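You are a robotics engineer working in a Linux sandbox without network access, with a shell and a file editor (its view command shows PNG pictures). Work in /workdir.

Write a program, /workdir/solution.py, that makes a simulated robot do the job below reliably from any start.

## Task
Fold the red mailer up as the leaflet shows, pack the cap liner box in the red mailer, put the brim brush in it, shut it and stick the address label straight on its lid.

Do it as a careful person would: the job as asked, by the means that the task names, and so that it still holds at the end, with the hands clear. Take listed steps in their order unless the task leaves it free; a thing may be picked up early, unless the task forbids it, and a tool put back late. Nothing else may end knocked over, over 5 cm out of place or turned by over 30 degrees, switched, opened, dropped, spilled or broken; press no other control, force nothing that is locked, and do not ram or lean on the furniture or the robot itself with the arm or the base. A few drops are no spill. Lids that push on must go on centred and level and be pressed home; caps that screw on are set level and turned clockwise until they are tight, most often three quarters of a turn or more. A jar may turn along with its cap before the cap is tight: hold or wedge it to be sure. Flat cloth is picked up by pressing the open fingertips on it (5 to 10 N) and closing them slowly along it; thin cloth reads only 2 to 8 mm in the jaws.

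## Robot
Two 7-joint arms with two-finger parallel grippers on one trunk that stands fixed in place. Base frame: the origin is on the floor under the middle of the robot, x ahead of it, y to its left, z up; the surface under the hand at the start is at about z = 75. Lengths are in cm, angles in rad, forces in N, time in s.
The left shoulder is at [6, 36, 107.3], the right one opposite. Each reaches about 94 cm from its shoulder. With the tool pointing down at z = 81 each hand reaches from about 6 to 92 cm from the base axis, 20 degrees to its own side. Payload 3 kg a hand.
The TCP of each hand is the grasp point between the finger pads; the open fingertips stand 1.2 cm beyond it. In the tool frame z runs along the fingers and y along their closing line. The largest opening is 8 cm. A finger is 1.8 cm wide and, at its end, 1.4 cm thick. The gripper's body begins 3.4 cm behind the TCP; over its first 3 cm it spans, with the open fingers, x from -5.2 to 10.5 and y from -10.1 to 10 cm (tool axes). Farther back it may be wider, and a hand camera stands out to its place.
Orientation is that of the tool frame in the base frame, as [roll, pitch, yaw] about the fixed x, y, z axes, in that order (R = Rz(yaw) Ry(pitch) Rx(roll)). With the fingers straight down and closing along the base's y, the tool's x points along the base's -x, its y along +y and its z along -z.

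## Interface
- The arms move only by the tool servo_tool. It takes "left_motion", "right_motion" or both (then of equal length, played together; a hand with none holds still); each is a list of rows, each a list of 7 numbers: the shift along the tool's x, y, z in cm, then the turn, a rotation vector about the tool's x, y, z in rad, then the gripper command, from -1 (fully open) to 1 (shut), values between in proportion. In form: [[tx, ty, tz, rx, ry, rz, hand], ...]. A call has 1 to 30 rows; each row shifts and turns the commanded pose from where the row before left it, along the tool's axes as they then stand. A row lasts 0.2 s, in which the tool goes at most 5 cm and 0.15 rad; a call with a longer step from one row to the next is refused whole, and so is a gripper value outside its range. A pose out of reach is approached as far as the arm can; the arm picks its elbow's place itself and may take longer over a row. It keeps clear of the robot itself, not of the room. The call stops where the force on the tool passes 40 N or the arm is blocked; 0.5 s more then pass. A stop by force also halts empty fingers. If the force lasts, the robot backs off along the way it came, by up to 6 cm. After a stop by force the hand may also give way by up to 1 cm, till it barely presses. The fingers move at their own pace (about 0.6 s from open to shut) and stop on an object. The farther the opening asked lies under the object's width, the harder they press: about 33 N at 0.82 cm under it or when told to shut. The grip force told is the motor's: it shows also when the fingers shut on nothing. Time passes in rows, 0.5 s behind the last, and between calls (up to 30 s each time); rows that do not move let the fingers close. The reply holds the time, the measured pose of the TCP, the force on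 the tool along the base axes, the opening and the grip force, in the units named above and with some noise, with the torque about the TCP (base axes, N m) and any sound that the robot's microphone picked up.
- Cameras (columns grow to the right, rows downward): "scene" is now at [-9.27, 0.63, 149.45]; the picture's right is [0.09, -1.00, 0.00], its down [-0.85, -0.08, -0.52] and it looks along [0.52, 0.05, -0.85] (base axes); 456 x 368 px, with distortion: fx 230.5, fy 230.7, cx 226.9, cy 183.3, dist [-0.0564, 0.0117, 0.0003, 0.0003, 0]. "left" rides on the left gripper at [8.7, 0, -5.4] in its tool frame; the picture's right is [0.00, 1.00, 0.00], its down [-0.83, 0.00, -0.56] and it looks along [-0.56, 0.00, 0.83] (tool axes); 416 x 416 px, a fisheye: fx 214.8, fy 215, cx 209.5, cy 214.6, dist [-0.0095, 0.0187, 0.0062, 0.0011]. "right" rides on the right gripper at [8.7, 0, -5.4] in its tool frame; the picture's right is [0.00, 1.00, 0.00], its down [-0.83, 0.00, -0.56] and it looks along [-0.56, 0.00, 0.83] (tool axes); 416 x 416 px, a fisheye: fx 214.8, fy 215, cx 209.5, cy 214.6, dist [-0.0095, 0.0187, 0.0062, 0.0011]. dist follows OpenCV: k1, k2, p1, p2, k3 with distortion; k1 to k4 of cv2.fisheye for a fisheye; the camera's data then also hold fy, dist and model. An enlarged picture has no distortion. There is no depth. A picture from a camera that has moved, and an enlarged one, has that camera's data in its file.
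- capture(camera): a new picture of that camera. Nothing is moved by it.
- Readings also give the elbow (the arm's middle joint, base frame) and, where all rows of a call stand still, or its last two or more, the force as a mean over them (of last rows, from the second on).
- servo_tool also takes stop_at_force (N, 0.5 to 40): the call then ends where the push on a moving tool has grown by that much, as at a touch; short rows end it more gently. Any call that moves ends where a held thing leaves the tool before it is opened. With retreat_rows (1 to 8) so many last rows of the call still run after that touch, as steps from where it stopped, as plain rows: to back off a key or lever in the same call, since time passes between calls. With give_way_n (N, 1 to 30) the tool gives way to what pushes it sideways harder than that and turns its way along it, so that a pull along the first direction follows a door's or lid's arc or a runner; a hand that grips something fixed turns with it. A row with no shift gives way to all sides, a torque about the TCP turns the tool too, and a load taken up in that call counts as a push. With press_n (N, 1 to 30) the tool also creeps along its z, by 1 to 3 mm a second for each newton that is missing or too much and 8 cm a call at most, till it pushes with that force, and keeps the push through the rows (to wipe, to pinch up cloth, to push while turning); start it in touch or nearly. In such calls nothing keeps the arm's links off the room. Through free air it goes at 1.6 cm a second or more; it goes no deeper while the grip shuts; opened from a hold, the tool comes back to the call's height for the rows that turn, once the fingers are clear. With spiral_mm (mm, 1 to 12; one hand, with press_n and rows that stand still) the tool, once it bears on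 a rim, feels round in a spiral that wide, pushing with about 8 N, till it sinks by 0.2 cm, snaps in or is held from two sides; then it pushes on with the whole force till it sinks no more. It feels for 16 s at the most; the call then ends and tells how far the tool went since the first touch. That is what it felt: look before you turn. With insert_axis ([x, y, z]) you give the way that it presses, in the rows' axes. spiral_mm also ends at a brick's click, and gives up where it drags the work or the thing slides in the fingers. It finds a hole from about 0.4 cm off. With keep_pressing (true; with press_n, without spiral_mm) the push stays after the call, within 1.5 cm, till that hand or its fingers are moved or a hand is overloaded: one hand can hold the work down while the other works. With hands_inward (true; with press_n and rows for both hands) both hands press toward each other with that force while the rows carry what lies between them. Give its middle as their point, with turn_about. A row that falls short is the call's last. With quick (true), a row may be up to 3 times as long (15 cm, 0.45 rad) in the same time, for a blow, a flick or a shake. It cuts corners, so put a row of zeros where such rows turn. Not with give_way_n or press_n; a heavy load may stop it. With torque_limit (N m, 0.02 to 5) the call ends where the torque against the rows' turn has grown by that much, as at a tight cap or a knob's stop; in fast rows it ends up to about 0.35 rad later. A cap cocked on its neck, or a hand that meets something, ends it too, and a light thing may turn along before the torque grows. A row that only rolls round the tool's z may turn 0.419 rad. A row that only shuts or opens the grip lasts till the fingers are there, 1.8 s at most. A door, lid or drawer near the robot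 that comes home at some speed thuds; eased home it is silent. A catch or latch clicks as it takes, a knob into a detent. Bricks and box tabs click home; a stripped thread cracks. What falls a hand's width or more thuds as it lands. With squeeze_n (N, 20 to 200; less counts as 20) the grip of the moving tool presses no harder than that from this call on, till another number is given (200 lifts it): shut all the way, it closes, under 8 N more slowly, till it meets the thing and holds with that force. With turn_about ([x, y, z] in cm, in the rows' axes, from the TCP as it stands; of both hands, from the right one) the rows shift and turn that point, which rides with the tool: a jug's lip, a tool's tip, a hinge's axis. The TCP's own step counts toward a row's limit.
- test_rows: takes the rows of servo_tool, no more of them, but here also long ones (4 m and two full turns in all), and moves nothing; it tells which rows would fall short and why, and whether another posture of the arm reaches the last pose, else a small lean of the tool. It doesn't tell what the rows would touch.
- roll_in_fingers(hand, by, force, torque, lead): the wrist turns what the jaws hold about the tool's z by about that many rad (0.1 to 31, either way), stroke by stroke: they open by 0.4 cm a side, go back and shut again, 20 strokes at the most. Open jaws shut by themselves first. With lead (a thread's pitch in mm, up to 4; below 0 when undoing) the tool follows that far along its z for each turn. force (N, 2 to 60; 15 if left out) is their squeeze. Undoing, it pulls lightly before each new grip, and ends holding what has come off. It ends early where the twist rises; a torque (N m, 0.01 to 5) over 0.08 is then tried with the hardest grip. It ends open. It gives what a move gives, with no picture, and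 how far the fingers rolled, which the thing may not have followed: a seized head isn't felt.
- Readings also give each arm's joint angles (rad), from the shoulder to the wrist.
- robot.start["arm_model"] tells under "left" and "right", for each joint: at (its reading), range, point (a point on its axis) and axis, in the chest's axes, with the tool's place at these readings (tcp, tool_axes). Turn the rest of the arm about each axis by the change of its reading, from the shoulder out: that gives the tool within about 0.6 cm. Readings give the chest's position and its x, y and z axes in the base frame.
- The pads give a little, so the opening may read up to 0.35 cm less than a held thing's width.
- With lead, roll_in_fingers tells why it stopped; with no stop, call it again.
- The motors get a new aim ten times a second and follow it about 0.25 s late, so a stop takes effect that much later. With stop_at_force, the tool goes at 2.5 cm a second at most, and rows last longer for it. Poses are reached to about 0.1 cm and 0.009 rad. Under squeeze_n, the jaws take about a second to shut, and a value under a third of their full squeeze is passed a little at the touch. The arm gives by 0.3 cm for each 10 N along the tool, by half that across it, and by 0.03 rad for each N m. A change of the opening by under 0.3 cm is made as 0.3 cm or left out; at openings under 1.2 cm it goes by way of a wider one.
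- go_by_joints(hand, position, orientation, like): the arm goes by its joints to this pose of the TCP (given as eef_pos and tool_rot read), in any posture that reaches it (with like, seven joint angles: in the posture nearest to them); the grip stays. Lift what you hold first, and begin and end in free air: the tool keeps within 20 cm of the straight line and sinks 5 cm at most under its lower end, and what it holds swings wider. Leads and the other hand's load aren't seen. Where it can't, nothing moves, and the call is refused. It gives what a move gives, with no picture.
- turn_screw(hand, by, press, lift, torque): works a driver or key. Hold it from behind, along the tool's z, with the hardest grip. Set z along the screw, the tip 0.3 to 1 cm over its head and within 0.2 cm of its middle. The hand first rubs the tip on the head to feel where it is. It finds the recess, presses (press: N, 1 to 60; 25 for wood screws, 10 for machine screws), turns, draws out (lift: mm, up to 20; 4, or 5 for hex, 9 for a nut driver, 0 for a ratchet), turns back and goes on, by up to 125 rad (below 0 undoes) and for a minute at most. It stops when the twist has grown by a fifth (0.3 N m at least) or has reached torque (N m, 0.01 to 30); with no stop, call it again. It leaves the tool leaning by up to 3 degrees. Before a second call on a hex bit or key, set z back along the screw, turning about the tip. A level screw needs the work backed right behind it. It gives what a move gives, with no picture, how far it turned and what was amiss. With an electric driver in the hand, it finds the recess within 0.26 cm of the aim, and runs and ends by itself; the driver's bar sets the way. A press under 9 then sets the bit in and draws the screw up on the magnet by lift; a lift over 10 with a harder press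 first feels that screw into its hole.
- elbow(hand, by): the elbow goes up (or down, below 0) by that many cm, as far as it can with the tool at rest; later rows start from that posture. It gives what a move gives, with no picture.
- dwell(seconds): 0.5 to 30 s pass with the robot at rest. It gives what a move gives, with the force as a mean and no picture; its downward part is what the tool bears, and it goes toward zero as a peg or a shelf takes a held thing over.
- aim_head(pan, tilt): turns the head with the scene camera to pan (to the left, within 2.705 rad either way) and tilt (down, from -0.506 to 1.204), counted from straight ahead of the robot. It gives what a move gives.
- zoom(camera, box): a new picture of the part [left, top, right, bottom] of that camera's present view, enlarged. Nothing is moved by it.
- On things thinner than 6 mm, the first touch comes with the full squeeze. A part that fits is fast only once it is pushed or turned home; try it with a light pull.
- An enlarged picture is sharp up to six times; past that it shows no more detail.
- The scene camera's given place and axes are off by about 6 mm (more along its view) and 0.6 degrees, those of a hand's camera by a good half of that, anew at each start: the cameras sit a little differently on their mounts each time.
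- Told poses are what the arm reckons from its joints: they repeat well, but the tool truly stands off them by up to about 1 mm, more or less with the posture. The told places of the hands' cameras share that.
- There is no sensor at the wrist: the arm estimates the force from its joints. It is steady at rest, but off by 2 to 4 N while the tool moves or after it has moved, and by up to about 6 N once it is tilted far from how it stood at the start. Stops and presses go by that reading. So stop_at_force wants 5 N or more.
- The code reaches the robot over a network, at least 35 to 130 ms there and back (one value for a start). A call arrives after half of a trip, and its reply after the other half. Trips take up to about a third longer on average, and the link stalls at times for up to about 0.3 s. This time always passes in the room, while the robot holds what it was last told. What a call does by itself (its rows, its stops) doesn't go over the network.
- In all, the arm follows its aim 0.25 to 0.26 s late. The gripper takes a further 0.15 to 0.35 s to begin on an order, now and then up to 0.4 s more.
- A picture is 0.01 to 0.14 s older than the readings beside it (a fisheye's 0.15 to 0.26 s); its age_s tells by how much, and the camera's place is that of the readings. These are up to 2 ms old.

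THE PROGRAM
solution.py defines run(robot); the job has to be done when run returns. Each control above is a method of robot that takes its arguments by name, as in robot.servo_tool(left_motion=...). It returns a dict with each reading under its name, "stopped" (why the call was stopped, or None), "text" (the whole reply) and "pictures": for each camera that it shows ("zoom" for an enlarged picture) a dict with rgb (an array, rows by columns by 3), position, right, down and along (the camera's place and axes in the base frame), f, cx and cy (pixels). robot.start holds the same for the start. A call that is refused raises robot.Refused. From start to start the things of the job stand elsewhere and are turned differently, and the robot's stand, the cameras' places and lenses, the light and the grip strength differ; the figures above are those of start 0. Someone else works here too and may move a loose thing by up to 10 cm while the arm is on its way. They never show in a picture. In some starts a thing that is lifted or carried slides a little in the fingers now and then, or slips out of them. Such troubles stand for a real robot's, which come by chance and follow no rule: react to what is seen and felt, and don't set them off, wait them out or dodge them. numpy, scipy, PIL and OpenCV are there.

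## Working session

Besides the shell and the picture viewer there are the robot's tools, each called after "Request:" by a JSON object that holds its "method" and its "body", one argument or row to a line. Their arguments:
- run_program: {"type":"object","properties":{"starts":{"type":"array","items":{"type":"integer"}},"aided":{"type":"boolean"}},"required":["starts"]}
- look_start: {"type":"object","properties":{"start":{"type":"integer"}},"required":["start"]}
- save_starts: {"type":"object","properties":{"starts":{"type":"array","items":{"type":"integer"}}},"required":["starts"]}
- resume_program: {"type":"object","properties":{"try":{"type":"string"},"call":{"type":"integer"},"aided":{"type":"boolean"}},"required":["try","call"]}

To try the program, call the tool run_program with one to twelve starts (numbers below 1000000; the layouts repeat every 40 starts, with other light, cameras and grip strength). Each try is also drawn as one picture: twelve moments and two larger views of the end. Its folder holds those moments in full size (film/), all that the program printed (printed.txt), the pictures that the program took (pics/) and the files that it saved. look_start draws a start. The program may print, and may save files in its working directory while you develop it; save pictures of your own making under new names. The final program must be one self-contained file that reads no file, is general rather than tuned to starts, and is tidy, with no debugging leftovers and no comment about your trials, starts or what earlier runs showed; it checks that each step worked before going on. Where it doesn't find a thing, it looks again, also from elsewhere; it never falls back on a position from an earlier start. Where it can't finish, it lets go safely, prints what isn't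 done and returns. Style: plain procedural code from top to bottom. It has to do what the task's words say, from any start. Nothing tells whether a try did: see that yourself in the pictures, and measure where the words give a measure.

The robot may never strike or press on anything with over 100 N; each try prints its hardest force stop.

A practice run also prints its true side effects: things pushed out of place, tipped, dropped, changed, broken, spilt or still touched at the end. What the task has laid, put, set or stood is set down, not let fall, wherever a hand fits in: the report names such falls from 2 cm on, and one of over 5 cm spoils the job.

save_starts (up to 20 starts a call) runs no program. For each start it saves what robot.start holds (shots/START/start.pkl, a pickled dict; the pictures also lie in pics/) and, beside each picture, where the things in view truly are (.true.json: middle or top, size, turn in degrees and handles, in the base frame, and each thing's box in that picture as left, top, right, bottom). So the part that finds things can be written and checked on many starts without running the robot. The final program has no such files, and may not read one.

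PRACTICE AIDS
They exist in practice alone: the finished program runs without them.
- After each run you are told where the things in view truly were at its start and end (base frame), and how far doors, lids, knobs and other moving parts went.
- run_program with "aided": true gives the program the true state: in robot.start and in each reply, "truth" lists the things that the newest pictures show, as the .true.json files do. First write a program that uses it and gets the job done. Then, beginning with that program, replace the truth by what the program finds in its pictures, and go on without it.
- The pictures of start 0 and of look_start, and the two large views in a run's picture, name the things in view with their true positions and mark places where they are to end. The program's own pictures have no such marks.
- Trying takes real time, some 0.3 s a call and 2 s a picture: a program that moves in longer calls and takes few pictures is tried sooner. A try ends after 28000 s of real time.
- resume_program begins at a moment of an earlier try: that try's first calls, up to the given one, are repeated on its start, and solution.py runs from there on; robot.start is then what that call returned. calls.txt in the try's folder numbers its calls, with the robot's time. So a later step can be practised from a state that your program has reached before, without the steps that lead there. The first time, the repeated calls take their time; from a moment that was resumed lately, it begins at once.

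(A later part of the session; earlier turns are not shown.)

```bash
cd /workdir; cat src/c_fold.py
```

```text
# ---------------------------------------------------------------- the flat blank

OUTLINE = [(s * x, y, 0) for s in (-1, 1) for x, y in ((10.1, -11), (21.45, -4.35), (21.45, 4.35), (12.5, 18.1), (6.8, 26.1))]


def spot(name):
    """Where the mailer stands for a stage: near the table's edge and clear of the board."""
    edge, board = S["edge"], S["board"]
    x = max(edge + 6.5, 50)
    far_edge = np.interp(edge, [50.5, 54.5], [0, 1])
    far_right = np.interp(np.hypot(edge - 6, board + 36), [44, 58], [0, 1])
    far_left = np.interp(np.hypot(edge + 12, board - 9), [63, 69], [0, 1])
    feeder_beside = np.linalg.norm(apply(S["feeder"], [0, 4, 0])[:2] - [x, board - 4]) < 13
    return level(*{
        "flat": (edge + 7.5, board + 24, -90),
        "swing": (max(edge + 7.5 - 9 * far_right, 44), board + 24 - far_right, -90 - 23 * far_right),
        "crease": (max(edge + 6.5, 48.5) - 1.5 * far_edge, board + 30 - 3 * far_edge, -70 + 17 * far_edge),
        "right": (x, board + 32 + 2.5 * feeder_beside, -90),
        "left": (max(x, 52), board + 19, -90),
        "erect": (x, board + 31, -108) if feeder_beside else (x - 0.5 * far_left, board + 27 + 3 * far_left, -90 + 18 * far_left),
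    }[name])


def in_corner(frame, midway, corner, side):
    """Shut fingers standing on the table in a corner of the blank's outline, the camera to the robot's left (side 1) or right."""
    wanted = midway[:3, :3].T @ [0, side, 0]
    k = int(abs(wanted[1]) > abs(wanted[0]))
    camera = np.eye(3)[k] * np.sign(wanted[k])
    half = np.array([1.3, 1.75] if k == 0 else [1.75, 1.3])
    return tool([*(corner + np.sign(corner) * half), 0.1], DOWN, np.cross(DOWN, camera), frame)


def awkwardness(ways):
    """Grows as the hands get out of easy reach, near each other or off the clear part of the table."""
    places = {hand: np.array([T[:2, 3] for T in ways[hand]]) for hand in HANDS}
    reach = np.array([np.linalg.norm(places[hand] - SHOULDER[hand], axis=1) for hand in HANDS])
    apart = min(np.linalg.norm(places[hand] + share * (SHOULDER[hand] - places[hand]) - places[OTHER[hand]], axis=1).min()
                for hand in HANDS for share in (0, 0.15, 0.3, 0.45))
    body = np.vstack([apply(T, [[11.5, 0, 0], [-5.5, 0, 0], [0, 10.5, 0], [0, -10.5, 0]]) for hand in HANDS for T in ways[hand]])
    depth, side = body[:, 0] - S["edge"], body[:, 1] - S["board"]
    astray = max(np.minimum(depth - 14, side - 47).max(), depth.max() - 45, 0)
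    return (0.2 * astray + 0.5 * max(astray - 3, 0) + 0.5 * max(reach.max() - 76, 0) ** 2 + 0.2 * max(37 - reach.min(), 0)
            + 0.15 * max(22 - apart, 0) + 0.001 * (reach.max() - apart))


def plan_slide(goal):
    """The best ways for two hands that cage the blank and take it toward goal.

    The fingers go a little farther than the blank should, for the play in their cage.
    """
    start, plans = S["mailer"], []
    pairs = (((-12.55, 5.07), (12.55, -5.07)), ((12.55, 5.07), (-12.55, -5.07)),
             ((-7.2, 19.9), (12.55, -5.07)), ((7.2, 19.9), (-12.55, -5.07)))
    turn = yaw_of(np.linalg.inv(start) @ goal)
    for share in (1, 0.7, 0.5, 0.35, 0.2):
        end = level(*goal[:2, 3], yaw_of(start) + share * turn + np.clip(turn, -2.5, 2.5))
        if share < 1:
            toward_board = end[1, 3] - apply(end, OUTLINE)[:, 1].min()
            end[1, 3] = S["board"] + max(toward_board + 3, 16)
        shift = end[:3, 3] - start[:3, 3]
        end[:3, 3] += 0.8 * shift / max(np.linalg.norm(shift), 1)
        frames = [between(start, end, u) for u in np.linspace(0, 1, 7)]
        for corners, sides in product(pairs + tuple(pair[::-1] for pair in pairs), ((1, -1), (-1, -1))):
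            ways = {hand: [in_corner(F, frames[3], np.array(corner), side) for F in frames]
                    for hand, corner, side in zip(HANDS, corners, sides)}
            score = share - awkwardness(ways) - 0.03 * (max(y for _, y in corners) > 10) + 0.35 * sides[0]
            plans.append((score, ways, end))
    return max(plans, key=lambda plan: plan[0])[1:]


def slide_to_edge():
    """Slides the blank till its front wall stands out over the table's edge."""
    goal = spot("flat")
    for _ in range(8):
        overhang = S["edge"] - apply(S["mailer"], [5.5, -11, 0])[0]
        log(f"at {overhang:.1f} {S['mailer'][1, 3] - goal[1, 3]:.1f} {yaw_of(S['mailer']):.0f}", [])  #dev
        if 2.4 < overhang < 4.5 and abs(S["mailer"][1, 3] - goal[1, 3]) < 1.8 and gap(S["mailer"], goal)[1] < 0.12:
            return
        ways, end = plan_slide(goal)
        move({hand: route(hand, raised(ways[hand][0], 14), 0, 0) for hand in HANDS})
        before = S["mailer"]
        look()
        if gap(before, S["mailer"])[0] < 0.5:
            move({hand: [raised(ways[hand][0], z) for z in (6, 1.5, 0.7, 0.35, 0.15, 0)] for hand in HANDS})
            move(ways, step=1.2, turn=0.08)
            S["mailer"] = end
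            move({hand: [raised(aim(hand), z) for z in (1, 16)] for hand in HANDS})
            look()
    raise Setback("the blank does not slide into place")


def bear_down(hand, T, force):
    """Lowers the hand, which is just above T, till it presses there with that force."""
    free, depth = S["force"][hand][2], force / 45
    for _ in range(5):
        go(hand, raised(T, -depth), step=0.3)
        load = S["force"][hand][2] - free
        if load > force - 3:
            log("hold", [hand])  #dev
            return
        depth += min((force - load) / 30, 0.4)
    raise Setback("there is nothing under the fingers to hold down")


def hold_down(hand, x, y, lean, opening, force):
    """Presses the fingertips on a flat panel, the wrist leaning outward."""
    s = SIGN[hand]
    T = tool([x, y, 0.3 + 0.75 * sind(lean)], [-s * sind(lean), 0, -cosd(lean)], [0, -s, 0])
    travel(hand, raised(T, 1), opening)
    bear_down(hand, T, force)


def keep_flat():
    """Sets the left fingers just over the left side wall, so that the base cannot tip up."""
    T = tool([-14.5, 1, 0.8], [sind(20), 0, -cosd(20)], [0, 1, 0])
    travel("left", raised(T, 6), 0, 0)
    go("left", T, step=1.5)
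    S["tipped"] = False


def on_front(hand, angle, radius, tilt=None, off=0.0):
    """Fingertips astride the front wall, radius from its hinge, camera outward."""
    s = SIGN[hand]
    tilt = 90 - angle if tilt is None else tilt
    across = np.array([0, cosd(tilt), sind(tilt)])
    tips = np.array([5.5 * s, -4.9 - radius * cosd(angle), 0.15 + radius * sind(angle)])
    return tool(tips + off * across, [0, sind(tilt), -cosd(tilt)], -s * across)


def check_card_held(hand):
    check(0.12 < S["width"][hand] < 0.6, "the card is not in the fingers")


def lift_front():
    """Turns the overhanging front wall up with the lower finger and pinches it."""
    def under(angle):
        opening = np.interp(angle, [0, 30, 60], [5.6, 3.6, 1.6])
        return drawn_back(on_front("right", angle, 6.1, 30, opening / 2 - 0.15), -2), opening

    hold_down("left", -6, 4.3, 17, 8, 22)
    start = max(S["fold"]["front"] - 12, 0)
    travel("right", shifted(under(start)[0], [0, -2.5, 0]), 5.6, 0)
    look_before_touching()
    go("right", under(start - 3), step=2)
    go("right", *map(under, np.arange(start, 46, 5)), *[(on_front("right", 64, r, 38, 0.85), 2) for r in (4.2, 3.6)], step=1)
    S["fold"]["front"] = 58
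    log("lifted")  #dev
    go("right", (on_front("right", 62, 3.6), 1.2))
    log("astride")  #dev
    jaws("right", 0, 2)
    log("pinch")  #dev
    check_card_held("right")
    S["fold"]["front"] = 62


def carry(hand, goal):
    """Moves the mailer by the wall that the hand holds."""
    T = goal @ np.linalg.inv(S["mailer"]) @ aim(hand)
    if max(np.divide(gap(S["mailer"], goal), (1.0, 0.05))) > 1:
        go(hand, raised(aim(hand), 0.8), *easing_down(T), step=1.5, turn=0.08)
        S["mailer"] = goal
    log("carried", [hand])  #dev
    check_card_held(hand)


def swing_base():
    """Creases the back hinge by swinging the base over the lid, which is held down."""
    def swung(angle):
        return S["mailer"] @ tipping(angle) @ np.linalg.inv(S["mailer"]) @ on_front("right", max(62 - angle, 20), 3.6)

    carry("right", spot("swing"))
    hold_down("left", -10.6, 16.3, 23, 1.5, 18)
    go("right", *map(swung, [*np.linspace(0, 104, 13), 104, *np.linspace(104, 57, 6)]), step=1.5)
    log("swung")  #dev
    lift_off("left", 3)
    go("left", shifted(aim("left"), [-5, 0, 16]), parked("left", 8, 25))
    go("right", *map(swung, [*np.linspace(57, 8, 6), 4, 2, 0.5]), step=1.5)
    go("right", *[on_front("right", a, 3.6) for a in (62, 75, 90, 100, 108, 100, 90, 75, 62)], step=1.5)
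    S["fold"].update(front=52, back=39)


def post(y, z, side, lean=0.0, x=1.5):
    """Open fingers side by side along x, their leading edge at (y, z), the camera trailing."""
    along = np.array([0, -side * sind(lean), -cosd(lean)])
    camera = np.array([0, side * cosd(lean), -sind(lean)])
    return tool(np.array([x, y, z]) + 0.85 * camera, along, np.cross(along, camera))


def post_on_wall(angle, radius, side, lean=0.0):
    """The post against the outside of the front (side -1) or back (side 1) wall."""
    give = np.interp(angle, [100, 140], [0, 0.15])
    return post(side * (4.9 + radius * cosd(angle) + 0.15 * sind(angle)),
                0.15 + radius * sind(angle) - 0.15 * cosd(angle) - give, side, lean)


def crease_front(top):
    way = [post(-11, 3.6, -1), post(-8, 4.4, -1), post(-6, 5.5, -1)]
    way += [post_on_wall(a, np.interp(a, [90, 130], [5.5, 5]), -1) for a in np.linspace(90, top, 10)]
    go("left", (shifted(way[0], [-6, 2, 12]), 7), raised(way[0], 6), way[0])
    go("left", *way, step=1)
    log("F")  #dev
    wait(6)
    go("left", *way[:2:-1], post(-8, 5.5, -1), post(-8, 14, -1, 0, -6), step=1.5)
    go("left", parked("left", 0))
    S["fold"]["front"] = 85


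def crease_back(top):
    """Pushes the lid over to the front from behind, then presses the back wall itself."""
    def arc(angle, radius=18.5):
        lean = np.interp(angle, [20, 60], [12, 20])
        return post(4.9 + radius * cosd(angle), radius * sind(angle), 1, lean, -0.5)

    angle = S["fold"]["back"]
    start = post(7.6 + 21.2 * cosd(angle), 21.2 * sind(angle) - 3.8, 1, 12, -0.5)
    low = [post_on_wall(a, 5.2, 1, np.interp(a, [130, 152], [20, 0])) for a in np.linspace(130, top, 7)]
    go("left", (shifted(start, [-8, -8, 12]), 7), shifted(start, [0, -2, 6.5]), shifted(start, [0, -0.5, 4]), start)
    go("left", *map(arc, np.linspace(angle - 8, 118, 10)), step=3)
    go("left", arc(124, 12), arc(131, 8), low[0], step=1.5)
    go("left", *low, step=0.3)
    log("B")  #dev
    wait(3)
    log("B")  #dev
    go("left", *low[::-1], post_on_wall(116, 5.2, 1, 16), arc(108, 12), arc(100), arc(85), step=2)
    go("left", post(14, 18, 1, 20, -0.5), post(15, 25, 1, 5, -4), parked("left", 5, 25), parked("left"), step=3)
    S["fold"]["back"] = 86


def grab_front(hand, goal=90, radius=4.1, lean=20):
    """Pinches the front wall near one end and sets it to the angle goal."""
    def at(angle, distance=radius):
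        return leaned(on_front(hand, angle, distance), lean)

    go(hand, (raised(at(S["fold"]["front"], 8), 5), 3.5), at(S["fold"]["front"], 8))
    look_before_touching()
    angle = S["fold"]["front"]
    go(hand, at(angle), step=2)
    jaws(hand, 0, 3)
    check_card_held(hand)
    go(hand, at((angle + goal) / 2), at(goal), raised(at(goal), -0.2), step=1)
    S["fold"]["front"] = goal
    log("grab", [hand])  #dev
    look()


def bring(goal, distance, turn):
    """Carries the mailer to goal by its front wall, unless it is within distance and turn of it."""
    if moved_from(goal, S["mailer"], distance, turn):
        hand = "right" if np.linalg.norm(apply(S["mailer"], [5.5, -4.9, 0])[:2] - SHOULDER["right"]) < 78 else "left"
        grab_front(hand)
        carry(hand, goal)
        let_go(hand)
        park(*HANDS)
        look()


def crease_walls():
    """Stands the front and back walls up. One hand always holds the blank, which would tip onto its lid."""
    if S["fold"]["front"] < 42 and not S["tipped"]:
        slide_to_edge()
        lift_front()
    else:
        keep_flat()
        grab_front("right", 62, 3.6, 0)
    lift_off("left", 8)
    if S["fold"]["back"] < 24:
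        swing_base()
    carry("right", spot("crease"))
    keep_flat()
    let_go("right")
    hold_down("right", 17.5, 0, 20, 7, 24)
    lift_off("left", 3)
    park("left")
    look()
    if S["fold"]["back"] < 80:
        crease_back(161)
        look()
    if S["fold"]["front"] < 80:
        crease_front(150)
    lift_off("right", 3)
    park("right")
    look()


# ---------------------------------------------------------------- ears and side walls

def one_finger(hand, tip, lean, bearing):
    """One finger's end at tip, the wrist leaning outward, or to the front by bearing."""
    s = SIGN[hand]
    out = np.array([s * cosd(bearing), -sind(bearing), 0])
    across = np.array([s * sind(bearing), cosd(bearing), 0])
    return tool(tip + 4.7 * across, -out * sind(lean) - [0, 0, cosd(lean)], [out[1], -out[0], 0])


def fold_ears(hand, top=146):
    """Folds both ears of one side well past square, so that they spring back to it."""
    s = SIGN[hand]

    def behind(angle, end, radius, height):
        tip = [s * (8 + radius * cosd(angle) + 1.13 * sind(angle)), end * (1.13 * cosd(angle) - radius * sind(angle)), height]
        wall = S["fold"]["back" if end > 0 else "front"]
        return spin([1, 0, 0], end * (wall - 90)) @ tip + [0, 4.9 * end, 0.15]

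    def at_back_ear(angle):
        radius, height, lean, bearing = (np.interp(angle, [-12, 5, 20, 35, 50, 70, 100, 130], values) for values in (
            [3.8, 3.8, 3.8, 3.7, 3.5, 3.3, 3.3, 3.3], [4, 4, 4, 4, 3.9, 3.7, 3.4, 3.2],
            [40, 39, 36, 33, 29, 25, 22, 20], [33, 50, 62, 75, 85, 90, 90, 90]))
        return one_finger(hand, behind(angle, 1, radius, height), lean, bearing)

    angles = np.linspace(-30, top, 14)
    way = [one_finger(hand, behind(a, -1, 3.3, 3.2), 5, 90) for a in angles]
    travel(hand, shifted(way[0], [2 * s, 0, 0]), 8, 0)
    go(hand, *way, step=1.5)
    wait(4)
    go(hand, *way[-2:-6:-1], shifted(way[-6], [3 * s, 0, 1]), step=1.5)
    way = [at_back_ear(a) for a in angles]
    go(hand, shifted(way[0], [2.6 * s, -5, 1.5]), shifted(way[0], [2.6 * s, 0, 0.5]), step=3)
    go(hand, *way, step=1.5)
    wait(4)
    go(hand, *way[-2:-6:-1], shifted(way[-6], [4 * s, -1, 1]), step=1.5)
    S["fold"].update({hand + " front ear": 85, hand + " back ear": 85})
    log("ears", [hand])  #dev


def astride(hand, x, z, opening, lean=0.0, pad=1):
    """Closing across a side wall, camera to the front.

    (x, z) is the end of the inner finger's pad, the outer one's (pad -1) or their middle (pad 0).
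    """
    s = SIGN[hand]
    out = np.array([s * cosd(lean), 0, -sind(lean)])
    tips = np.array([s * x, -1.2, z]) + pad * out * opening / 2
    return tool(tips, [-s * sind(lean), 0, -cosd(lean)], -s * out), opening


def raise_side(hand, top):
    """Gets a finger under the side wall while the other hand lifts the mailer, and bends it up."""
    def under(angle):
        lean, inset = np.interp(angle, [45, 88], [40, 8]), np.interp(angle, [45, 70], [1.5, 2.2])
        return astride(hand, 8.32 + 12.75 * cosd(angle) - inset * sind(lean), 0.15 + 12.75 * sind(angle) - inset * cosd(lean),
                       np.interp(angle, [45, 88], [8, 4]), lean, -1)

    holder = OTHER[hand]
    held = aim(holder)
    travel(hand, astride(hand, 23, 4, 8, 40, -1)[0], 8)
    move({hand: [astride(hand, 23, 1.25, 8, 40, -1)], holder: [raised(held, 5.5)]}, step=1.2)
    go(hand, astride(hand, 19.9, 1.25, 8, 40, -1), step=1.5)
    go(holder, *easing_down(held), step=1)
    go(hand, *map(under, np.linspace(12, top, 9)), step=2)
    log("raised", [hand])  #dev
    low = 0.55 * top - 16
    go(hand, *map(under, np.linspace(top, low + 6, 5)), shifted(under(low)[0], [3 * SIGN[hand], 0, 0]), step=2.5)
    S["fold"].update({hand + " outer": 0.55 * top - 5, "back": 76})


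def nudge_back(hand):
    """Tips the lid forward, so that the back wall springs back to upright."""
    s = SIGN[hand]

    def at(y, z, opening):
        return leaned(tool([4.5 * s, y, z], DOWN, [0, -s, 0]), 15), opening

    edge = 5.3 + 21.2 * cosd(S["fold"]["back"])
    go(hand, (shifted(risen(hand, 25), [0, 3, 0]), 8), at(edge, 24, 8), at(edge, 17.5, 8))
    go(hand, at(5, 18, 4), at(1.3 - 0.2 * S["fold"]["lid"], 18, 4), step=1.5)
    go(hand, at(6.5, 18, 8), at(6.5, 24, 8), parked(hand), step=3)


def roll_side(hand):
    """Pushes the side wall upright and rolls its inner half over the ears, between the jaws.

    A wall that has been rolled before ducks under the inner finger, so the outer one pushes it.
    """
    def through(*points):
        return [astride(hand, *point) for point in points]

    S["clicks"] = 0
    angle = S["fold"][hand + " outer"]
    x, z = 8.32 + 13.1 * cosd(angle), np.clip(12.7 * sind(angle) - 2.0, 1.6, 4.6)
    travel(hand, *astride(hand, max(x, 19.7) + 1.5, z, 4, 15), 0)
    go(hand, *through((19.7, z, 4, 15), (19, 5.3, 5, 15), (17.5, 7, 8, 15), (15, 8.3, 8, 10), (12, 9, 8, 5)), step=1.5)
    if S["fold"][hand + " top"] + S["fold"][hand + " inner"] < 45:
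        go(hand, *through((9, 9.3, 8), (7, 9, 8), (5.5, 8.2, 8), (4.8, 6.5, 8)), step=1.2)
        go(hand, *through((4.6, 5, 7), (5, 3.6, 5), (5.8, 3.2, 2.7)), step=0.7)
    else:
        go(hand, *through((9, 9.3, 8, 30), (6, 9, 8, 36), (4.4, 8.4, 6.3, 36), (4.4, 6.2, 5, 20)), step=1)
        go(hand, *through((4.6, 5, 4.4, 8), (5, 3.6, 3.8), (5.8, 3.2, 2.7)), step=0.7)
    S["fold"].update({hand + " " + part: 90 for part in ("outer", "top", "inner")})
    log("cage", [hand])  #dev


def latch_side(hand):
    """Squeezes the rolled wall to its thickness and presses it down till its tabs click.

    The fingers rise as they squeeze, so that the tabs do not jam on the base.
    """
    def at(z, opening):
        return astride(hand, 7.9, z, opening, pad=0)

    go(hand, at(2.3, 2.6), at(2.3, 2.1), step=0.4)
    for _ in range(5):
        go(hand, at(2.8, 1.4), *[at(3.1, 0.75)] * 4, step=0.12)
        if S["width"][hand] < 1.2:
            go(hand, at(1.7, 0.75), step=0.15)
            jaws(hand, 1.2, 3)
            go(hand, at(2.1, 1.2), *[at(1.35, 1.2)] * 2, step=0.15)
        log("press", [hand])  #dev
        if S["clicks"]:
            break
        go(hand, *[at(2.3, 1.6)] * 2, step=0.3)
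    go(hand, at(2.2, 1.3), at(2.6, 3.5), at(9, 3.5), step=1.5)
    check(S["clicks"], f"the {hand} wall has not clicked")
    S["fold"].update({"front": 90, "back": 90, hand + " front ear": 90, hand + " back ear": 90})


def lid_frame(lid):
    """x along the lid's hinge, y along the lid, z toward its inside."""
    back = S["fold"]["back"]
    return S["mailer"] @ pose([0, 4.9 + 6.1 * cosd(back), 0.15 + 6.1 * sind(back)], spin([1, 0, 0], back + lid))


def on_tuck(hand, lid, tuck):
    s = SIGN[hand]
    out = np.array([0, cosd(tuck), sind(tuck)])
    T = tool([3.6 * s, 9.46, 0] + 3.3 * out, -out, s * np.cross([1, 0, 0], out), lid_frame(lid))
    return leaned(T, 24)


def pinch_tuck(hand):
    def at(distance):
        return drawn_back(on_tuck(hand, S["fold"]["lid"], S["fold"]["tuck"]), distance)

    go(hand, (risen(hand, 26), 6), at(6))
    look_before_touching()
    go(hand, at(0), step=2)
    jaws(hand, 0, 4)
    log("tuck", [hand])  #dev
    check_card_held(hand)


def prepare_side(hand, name, top):
    """Takes the mailer to its spot with the other hand, folds a side's ears and loosens its wall."""
    ears = {hand + " front ear": (62, 110), hand + " back ear": (62, 110)}
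    grab_front(OTHER[hand])
    carry(OTHER[hand], spot(name))
    park(hand)
    look()
    for _ in range(2):
        if not folded(ears) and S["fold"][hand + " outer"] < 40:
            fold_ears(hand)
            park(hand)
            look()
    check(folded(ears), f"the {hand} ears do not stay in")
    if S["fold"][hand + " outer"] < 14:
        raise_side(hand, top)


def prepare_right():
    if S["mailer"][0, 3] < 52:
        bring(spot("right"), 1.5, 5)
    prepare_side("right", "right", 58)
    park("right")
    let_go("left")
    park("left")
    look()


def erect_left():
    prepare_side("left", "left", 70)
    if S["fold"]["back"] < 83:
        nudge_back("left")
    look()
    roll_side("left")
    latch_side("left")
    park("left")
    carry("right", spot("erect"))
    let_go("right")
    park(*HANDS)
    look()


def erect_right():
    bring(spot("erect"), 3, 9)
    pinch_tuck("left")
    look()
    if S["fold"]["right outer"] < 82:
        roll_side("right")
        latch_side("right")
        park("right")
        look()
    crease_wing("right")
    park("right")
    let_go("left", 5)
    park("left")
    look()


# ---------------------------------------------------------------- the lid

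def crease_wing(hand, top=158):
    s = SIGN[hand]
    frame = lid_frame(S["fold"]["lid"])

    def behind(angle):
        lean, dip = np.interp(angle, [30, 100], [45, 35]), np.interp(angle, [-10, 40, 150], [0, 15, 28])
        along = spin([1, 0, 0], dip) @ [-s * sind(lean), -cosd(lean), 0]
        axes = tool([0, 0, 0], along, [-1, 0, 0], np.eye(4))[:3, :3]
        normal = np.array([s * sind(angle), 0, -cosd(angle)])
        clear = 0.15 + 0.85 * abs(normal @ axes[:, 0]) + 1.3 * abs(normal @ axes[:, 1])
        return tool([s * (7.2 + 4 * cosd(angle)), 5.6, 4 * sind(angle)] + clear * normal, along, [-1, 0, 0], frame)

    way = [behind(a) for a in np.linspace(-25, top, 13)]
    outside = shifted(way[0], [3 * s, 0, 3])
    travel(hand, outside, 0, 2)
    go(hand, *way, step=1.2)
    log("wing")  #dev
    wait(4)
    go(hand, *way[:5:-1], shifted(way[6], [4 * s, 0, 1]), outside, step=1.5)
    S["fold"][hand + " wing"] = 90


def hold_side(force=20):
    """Lays the right fingers on the right wall's top and bears down on it."""
    def at(out, up):
        return tool([7.9 + out, 0, 7.28 + up], [-sind(80), 0, -cosd(80)], [0, 1, 0])

    go("right", (risen("right", 18), 7), tool([21, -5, 18], DOWN, [-1, 0, 0]), at(6, 5))
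    look_before_touching()
    go("right", at(0, 1.5))
    bear_down("right", at(0, 0.2), force)


def leave_side():
    A = aim("right")
    go("right", raised(A, 0.5), raised(A, 1.5), shifted(A, [6, 0, 7]), tool([21, -5, 18], DOWN, [-1, 0, 0]), parked("right"))


def fold_left_wing():
    bring(spot("erect"), 4, 15)
    pinch_tuck("right")
    look()
    crease_wing("left")
    let_go("right", 5)
    park(*HANDS)
    look()


def lid_point(lid, x, y, z):
    """A point of the lid's frame in the mailer's."""
    return apply(np.linalg.inv(S["mailer"]) @ lid_frame(lid), [x, y, z])


def scoop_tuck():
    """Gets a tuck that points forward into the left jaws, by pushing its edge up and back till it stands upright."""
    def at(lid, tuck, opening, off=0.0):
        tilt = np.interp(lid, [-45, 10], [0, 25])
        across, along = np.array([0, cosd(tilt), sind(tilt)]), np.array([0, sind(tilt), -cosd(tilt)])
        edge = lid_point(lid, -3.6, 9.46 + 5.64 * cosd(tuck), 5.64 * sind(tuck))
        return leaned(tool(edge + 2.3 * along + (opening / 2 - off) * across, along, across), 24), opening

    start = S["fold"]["lid"], S["fold"]["tuck"]
    before, opening = at(*start, 8, 1.8)
    go("left", (raised(drawn_back(before, 5), 4), opening), drawn_back(before, 5), before, step=3)
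    go("left", *[at(lid, tuck, 8) for lid, tuck in np.linspace(start, (-45, 45), 9)], step=1.5)
    go("left", at(-45, 45, 0), step=0.6)
    jaws("left", 0, 2)
    log("scooped", ["left"])  #dev
    check_card_held("left")
    S["fold"].update(lid=-45, tuck=45)


def bend_lid_back():
    """Creases the tuck and bends the lid back out of the way."""
    bring(spot("erect"), 4, 15)
    hold_side()
    if S["fold"]["lid"] + S["fold"]["tuck"] > 25:
        scoop_tuck()
    else:
        pinch_tuck("left")
    start = S["fold"]["lid"], S["fold"]["tuck"]
    folds = (*np.linspace(start, (-110, 110), 12), *np.linspace((-100, 100), (-62, 62), 5))
    go("left", *[on_tuck("left", lid, tuck) for lid, tuck in folds], step=1.5)
    S["fold"].update(lid=-59, tuck=55)
    let_go("left", 5)
    go("left", parked("left", 10, 24), parked("left"))
    leave_side()
    look()


def straddle(front_pad, tilt, opening, off=0.0):
    """Jaws that close from the front to the back, with the front pad's end at a point."""
    across = np.array([0, cosd(tilt), sind(tilt)])
    return tool(front_pad + (off + opening / 2) * across, [0, sind(tilt), -cosd(tilt)], across), opening


def tuck_in():
    """Brings the lid over, with the tuck bent in between the open jaws till it is behind the front wall."""
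    def tuck_face(lid, tuck, radius):
        return lid_point(lid, 0.5, 9.46 + radius * cosd(tuck) + 0.15 * sind(tuck), radius * sind(tuck) - 0.15 * cosd(tuck))

    def pushing(lid, tuck, radius=4.6, opening=3.0):
        return straddle(tuck_face(lid, tuck, radius), -15, opening, 1.35 if lid + tuck < 75 else 0)

    def squeezing(lid, tuck, on_lid):
        pad = tuck_face(lid, tuck, 3.25)
        span = lid_point(lid, 0.5, on_lid, -0.15) - pad
        return straddle(pad, np.degrees(np.arctan2(span[2], span[1])), np.linalg.norm(span))

    start = S["fold"]["lid"], S["fold"]["tuck"]
    behind, opening = pushing(start[0], start[1] - 25)
    go("left", (shifted(behind, [-13, -2, 3]), opening), behind)
    go("left", pushing(*start), pushing(-48, 72), pushing(-35, 82), pushing(-20, 86, 4.6, 3.5),
       pushing(-8, 86, 3.3, 5), pushing(8, 90, 3.3, 5), step=1.2)
    go("left", squeezing(22, 98, 7), squeezing(34, 108, 5.2), squeezing(45, 119, 4.4), step=0.7)
    go("left", squeezing(52, 122, 4), squeezing(58, 120, 3.8), squeezing(66, 112, 3.8), step=0.4)
    log("l65")  #dev


def shut_lid():
    """Tucks the lid in and presses it home with the rear finger. A lid that has sprung out is bent back first."""
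    def pressing(lid, on_lid=4.7, tilt=0, opening=7.5):
        return straddle(lid_point(lid, 0.5, on_lid, -0.15), tilt, opening, -opening)

    tucked = folded({"lid": (55, 105), "tuck": (80, 130)})
    if not tucked and S["fold"]["lid"] > -35:
        bend_lid_back()
    bring(spot("erect"), 4, 15)
    hold_side()
    S["fold"]["back"] = 90.5  # the latched side walls hold it square
    if tucked:
        go("left", (raised(pressing(67)[0], 10), 7))
    else:
        tuck_in()
    go("left", pressing(70, 4, 8, 7), pressing(75, 4.7, 3), step=0.5)
    log("l75")  #dev
    go("left", pressing(80), pressing(85), pressing(90), raised(pressing(92)[0], -0.3), step=0.25)
    log("press")  #dev
    S["fold"].update(lid=91, tuck=89)
    lift_off("left", 6)
    park("left")
    leave_side()
    look()
```

```bash
cd /workdir; for d in runs/09[0-8]_* runs/10[0-5]_*; do [ -f $d/log.txt ] && grep -H -i -B1 "stop\|passed\|blocked" $d/log.txt | grep -i "stop\|passed\|blocked" | cut -c1-230; done | head -30
```

```text
runs/090_start41/log.txt:  STOP 187 stopped in row 4 (left hand): the held thing left the tool; the commanded pose is now the measured one
runs/090_start54/log.txt:  STOP 206 stopped in row 6 (left hand): the held thing left the tool; the commanded pose is now the measured one
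runs/090_start57/log.txt:  STOP 411 stopped in row 2 (right hand): the force on the tool passed its limit at 40 N (the readings are from after the
runs/090_start60/log.txt:  STOP 157 stopped in row 6 (left hand): the force on the tool passed its limit at 40 N (the readings are from after the 
runs/090_start60/log.txt:  STOP 247 stopped in row 4 (right hand): the held thing left the tool; the commanded pose is now the measured one
runs/090_start60/log.txt:  STOP 248 stopped in row 1 (right hand): the held thing left the tool; the commanded pose is now the measured one
runs/090_start62/log.txt:  STOP 203 stopped in row 4 (right hand): the force on the tool passed its limit at 40 N (the readings are from after the
runs/091_start57/log.txt:  STOP 411 stopped in row 2 (right hand): the force on the tool passed its limit at 40 N (the readings are from after the
runs/092_start57/log.txt:  STOP 411 stopped in row 2 (right hand): the force on the tool passed its limit at 40 N (the readings are from after the
runs/094_start43/log.txt:  STOP 249 stopped in row 2 (right hand): the held thing left the tool; the commanded pose is now the measured one
runs/094_start48/log.txt:  STOP 351 stopped in row 9 (right hand): the held thing left the tool; the commanded pose is now the measured one
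runs/094_start52/log.txt:  STOP 373 stopped in row 6 (right hand): the held thing left the tool; the commanded pose is now the measured one
runs/094_start61/log.txt:  STOP 187 stopped in row 4 (left hand): the held thing left the tool; the commanded pose is now the measured one
runs/094_start63/log.txt:  STOP 380 stopped in row 6 (left hand): the held thing left the tool; the commanded pose is now the measured one
runs/094_start64/log.txt:  STOP 54 stopped in row 13 (right hand): the force on the tool passed its limit at 40 N (the readings are from after th
runs/094_start66/log.txt:  STOP 347 stopped in row 3 (left hand): the force on the tool changed by as much as was asked; the commanded pose now li
runs/095_start63/log.txt:  STOP 380 stopped in row 6 (left hand): the held thing left the tool; the commanded pose is now the measured one
runs/096_start63/log.txt:  STOP 380 stopped in row 6 (left hand): the held thing left the tool; the commanded pose is now the measured one
runs/097_start63/log.txt:  STOP 380 stopped in row 6 (left hand): the held thing left the tool; the commanded pose is now the measured one
runs/098_start48/log.txt:  STOP 351 stopped in row 9 (right hand): the held thing left the tool; the commanded pose is now the measured one
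runs/100_start204/log.txt:  STOP 206 stopped in row 5 (left hand): the held thing left the tool; the commanded pose is now the measured one
runs/100_start204/log.txt:  STOP 434 stopped in row 6 (left hand): the force on the tool passed its limit at 40 N (the readings are from after the 
runs/100_start206/log.txt:  STOP 344 stopped in row 5 (right hand): the held thing left the tool; the commanded pose is now the measured one
runs/100_start206/log.txt:  STOP 380 stopped in row 11 (right hand): the held thing left the tool; the commanded pose is now the measured one
runs/104_start204/log.txt:  STOP 206 stopped in row 5 (left hand): the held thing left the tool; the commanded pose is now the measured one
runs/105_start206/log.txt:  STOP 344 stopped in row 5 (right hand): the held thing left the tool; the commanded pose is now the measured one
runs/105_start206/log.txt:  STOP 380 stopped in row 9 (right hand): the held thing left the tool; the commanded pose is now the measured one
runs/105_start206/log.txt:  STOP 489 stopped in row 6 (right hand): the held thing left the tool; the commanded pose is now the measured one
```

```bash
cd /workdir/src; ./mk; cat ../sm; sed -n 1,400p a_core.py
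```

```text
#!/bin/bash
# sm RUN : short summary of a batch
for d in /workdir/runs/$1*; do echo "== $(basename $d) $(tail -1 $d/calls.txt | cut -c1-12) looks<.8: $(grep -oE 'look #[0-9]+ q0\.[0-7][0-9]' $d/log.txt | cut -c6- | head -6| tr '\n' ' ')"
grep -E "SETBACK|thud|crack|!!|STOP" $d/log.txt | grep -v "left the tool" | cut -c1-150 | head -${2:-6}
echo "  $(grep -E 'found|packed' $d/log.txt | sed -E 's/ *found #[0-9]+ (..)[a-z]* q0/\1/; s/ \[.*//; s/ *packed\? (..)[a-z]* /P\1/' | head -24| tr '\n' ' ') press:$(grep -c '^\[press' $d/log.txt)"; grep END $d/log.txt | cut -c5-46 | tr '\n' ' '; echo; done; date +%T
"""Fold the red mailer, pack the liner box and the brush, shut it and label it.

Lengths are in cm and angles in degrees unless they go to the robot. The mailer's
frame lies on the table under the middle of its base: x to the right as seen from
its front wall, y toward its lid, z up.
"""
import re
from contextlib import suppress
from itertools import product

import cv2
import numpy as np
from scipy.spatial.transform import Rotation

TABLE = 75.0
HANDS = ("left", "right")
SIGN = {"left": -1, "right": 1}
OTHER = {"left": "right", "right": "left"}
SHOULDER = {"left": np.array([6.0, 36.0]), "right": np.array([6.0, -36.0])}
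DOWN = (0, 0, -1)
ELBOW_UP = [0.0, 0.0, 0.0, 2.2, 0.0, 1.0, 0.0]  # joint angles of either arm
ELBOW_OUT = [-0.7, 0.6, 0.9, 2.2, -1.7, 0.7, 0.3]  # of the right arm: keeps its wrist bent while it points ahead

S = {}  # the robot, the state of its hands and what is known about the scene


class Setback(Exception):
    """A step went wrong, and may be tried again from a fresh look."""


class Unfinished(Exception):
    """The job cannot be carried on."""


def check(condition, trouble):
    if not condition:
        raise Setback(trouble)


# ---------------------------------------------------------------- geometry

def sind(a):
    return np.sin(np.radians(a))


def cosd(a):
    return np.cos(np.radians(a))


def unit(v):
    return np.asarray(v, float) / np.linalg.norm(v)


def spin(axis, angle):
    return Rotation.from_rotvec(unit(axis) * np.radians(angle)).as_matrix()


def pose(place, axes=np.eye(3)):
    T = np.eye(4)
    T[:3, :3], T[:3, 3] = axes, place
    return T


def level(x, y, yaw, z=TABLE):
    return pose([x, y, z], spin([0, 0, 1], yaw))


def yaw_of(T):
    return np.degrees(np.arctan2(T[1, 0], T[0, 0]))


def apply(T, points):
    return np.asarray(points, float) @ T[:3, :3].T + T[:3, 3]


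def between(A, B, share):
    twist = Rotation.from_matrix(A[:3, :3].T @ B[:3, :3]).as_rotvec()
    return pose(A[:3, 3] + share * (B[:3, 3] - A[:3, 3]),
                A[:3, :3] @ Rotation.from_rotvec(share * twist).as_matrix())


def gap(A, B):
    """Distance (cm) and turn (rad) between two poses."""
    return (np.linalg.norm(A[:3, 3] - B[:3, 3]),
            Rotation.from_matrix(A[:3, :3].T @ B[:3, :3]).magnitude())


def tool(tips, along, closing, frame=None):
    """Tool pose from the fingertips' place, the fingers' direction and their closing line.

    All are given in the mailer's frame unless another is named. The hand's camera
    comes to lie on the side of closing x along.
    """
    z = unit(along)
    x = unit(np.cross(closing, z))
    T = pose(np.asarray(tips, float) - 1.2 * z, np.column_stack([x, np.cross(z, x), z]))
    return (S["mailer"] if frame is None else frame) @ T


def raised(T, height):
    return pose([0, 0, height]) @ T


def shifted(T, offset):
    """T moved along the mailer's axes."""
    return pose(S["mailer"][:3, :3] @ offset) @ T


def drawn_back(T, length):
    return T @ pose([0, 0, -length])


def leaned(T, angle):
    """T turned about the fingertips so that the wrist goes toward the camera's side."""
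    return T @ pose([0, 0, 1.2], spin([0, 1, 0], -angle)) @ pose([0, 0, -1.2])


# ---------------------------------------------------------------- moving the hands

def read(reply):
    for hand in HANDS:
        axes = Rotation.from_euler("xyz", reply[hand + "_tool_rot"]).as_matrix()
        S["at"][hand] = pose(reply[hand + "_eef_pos"], axes)
        S["force"][hand] = np.array(reply[hand + "_wrist_force"], float)
        S["width"][hand] = reply[hand + "_width"]
        S["wound"][hand] = abs(reply[hand + "_joint angles"][0]) > 1.5 or abs(reply[hand + "_joint angles"][2]) > 0.95
        S["elbow"][hand] = np.array(reply[hand + "_elbow"], float)
    S["clicks"] += "click" in reply["text"]
    S["last"] = reply  #dev


def aim(hand):
    return S["aim"][hand]


def risen(hand, height):
    """The hand's aim, lifted to at least that height over the table."""
    return raised(aim(hand), max(TABLE + height - aim(hand)[2, 3], 0))


def wait(seconds):
    """Rests, and draws the aim of each unloaded hand toward where that hand has settled."""
    read(S["robot"].dwell(seconds=seconds))
    for hand in HANDS:
        if np.linalg.norm(S["force"][hand]) < 4:
            S["aim"][hand] = between(aim(hand), S["at"][hand], 0.3)


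def loaded(hand):
    return S["load"] is not None and S["load"]["hand"] == hand


def check_load():
    check(S["width"][S["load"]["hand"]] > 1, f"the {S['load']['name']} has slipped out")


def into_rows(ways, step, turn):
    """Cuts the hands' ways into equally many (pose, opening) rows."""
    last = {hand: (aim(hand), S["opening"][hand]) for hand in ways}
    rows = {hand: [] for hand in ways}
    for i in range(max(map(len, ways.values()))):
        goal = {}
        for hand, way in ways.items():
            point = way[min(i, len(way) - 1)]
            goal[hand] = point if isinstance(point, tuple) else (point, last[hand][1])
        size = max(max(np.divide(gap(last[hand][0], goal[hand][0]), (step, turn))) for hand in ways)
        count = max(1, int(np.ceil(size - 1e-6)))
        for hand in ways:
            (A, a), (B, b) = last[hand], goal[hand]
            rows[hand] += [(between(A, B, k / count), a + (b - a) * k / count) for k in range(1, count + 1)]
        last = goal
    return rows


def move(ways, step=4.0, turn=0.145, retries=1, **options):
    """Takes each hand named along its list of poses or (pose, opening) pairs.

    step and turn are the most it does in one row. After a stop it goes on as often
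    as retries allows; a flap that springs out of the jaws counts for little.
    """
    while True:
        rows = into_rows(ways, step, turn)
        motions = {}
        for hand in rows:
            motions[hand + "_motion"] = []
            for T, opening in rows[hand][:30]:
                D = np.linalg.inv(aim(hand)) @ T
                opening = 0 if loaded(hand) else opening
                grip = np.clip(1 - opening / 4, -1, 1)
                row = [*D[:3, 3], *Rotation.from_matrix(D[:3, :3]).as_rotvec(), grip]
                motions[hand + "_motion"].append([float(v) for v in row])
                S["aim"][hand], S["opening"][hand] = T, opening
        reply = S["robot"].servo_tool(**motions, **options)
        read(reply)
        heard(reply)  #dev
        missed = False
        for hand in HANDS:
            short = any(key.startswith(hand + " hand") for key in reply)
            if reply["stopped"] or short:
                missed |= short and max(np.divide(gap(S["at"][hand], aim(hand)), (1.5, 0.1))) > 1
                S["aim"][hand] = S["at"][hand]
        done = 30
        if reply["stopped"]:
            retries -= 0.2 if "left the tool" in reply["stopped"] else 1
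            row = re.search(r"row (\d+)", reply["stopped"])
            done = int(row.group(1)) - 1 if row else 0
            if S["load"] and S["load"]["name"] != "label":
                wait(1)
                check_load()
        check(retries >= 0 and not missed, reply["stopped"] or "a hand could not go its way")
        ways = {hand: rows[hand][done:] for hand in rows}
        if not any(ways.values()):
            return


def go(hand, *way, **options):
    move({hand: list(way)}, **options)


def jaws(hand, opening, rows=1, **options):
    go(hand, *[(aim(hand), opening)] * rows, **options)


def route(hand, T, opening, lift):
    """Up, over and down to T; a long turn goes with the camera toward the robot."""
    A = aim(hand)
    height = max(A[2, 3], T[2, 3]) + lift
    way = [raised(A, height - A[2, 3]), raised(T, height - T[2, 3]), T]
    if gap(A, T)[1] > 1.9:
        way.insert(1, tool([*(A[:2, 3] + T[:2, 3]) / 2, height - 1.2], DOWN, [0, 1, 0], np.eye(4)))
    return [(P, opening) for P in way]


def travel(hand, T, opening, lift=3.0):
    go(hand, *route(hand, T, opening, lift), step=4.5)


def go_in_posture(hand, T, like):
    """Goes to T by the joints, in the posture nearest to the one given."""
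    angles = Rotation.from_matrix(T[:3, :3]).as_euler("xyz")
    try:
        read(S["robot"].go_by_joints(hand=hand, position=T[:3, 3].tolist(), orientation=angles.tolist(), like=like))
    except S["robot"].Refused:
        print(f"The {hand} arm keeps its posture.")
    S["aim"][hand] = S["at"][hand]


def easing_down(T):
    return [raised(T, z) for z in (0.8, 0.45, 0.28, 0.14, 0)]


def lift_off(hand, height):
    go(hand, *[raised(aim(hand), z) for z in (0.4, 0.9, 1.8, height)], step=3)


def let_go(hand, opening=3.0):
    jaws(hand, opening)
    go(hand, drawn_back(aim(hand), 5), step=3)


def within_reach(hand, T):
    """T moved toward or away from the shoulder till the arm gets there with ease."""
    out = T[:2, 3] - SHOULDER[hand]
    distance = np.linalg.norm(out)
    return pose([*(out * (np.clip(distance, 40, 75) / distance - 1)), 0]) @ T


def parked(hand, y=-5, z=21):
    """Beside the mailer and above it, with the camera looking in at it."""
    s = SIGN[hand]
    T = tool([19 * s, y, z], DOWN, [0, -s, 0], level(*S["mailer"][:2, 3], np.clip(yaw_of(S["mailer"]), -125, -55)))
    return pose([max(45 - T[0, 3], 0), 0, 0]) @ T


def park(*hands):
    move({hand: [raised(aim(hand), 4), (parked(hand), 8)] for hand in hands})
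```

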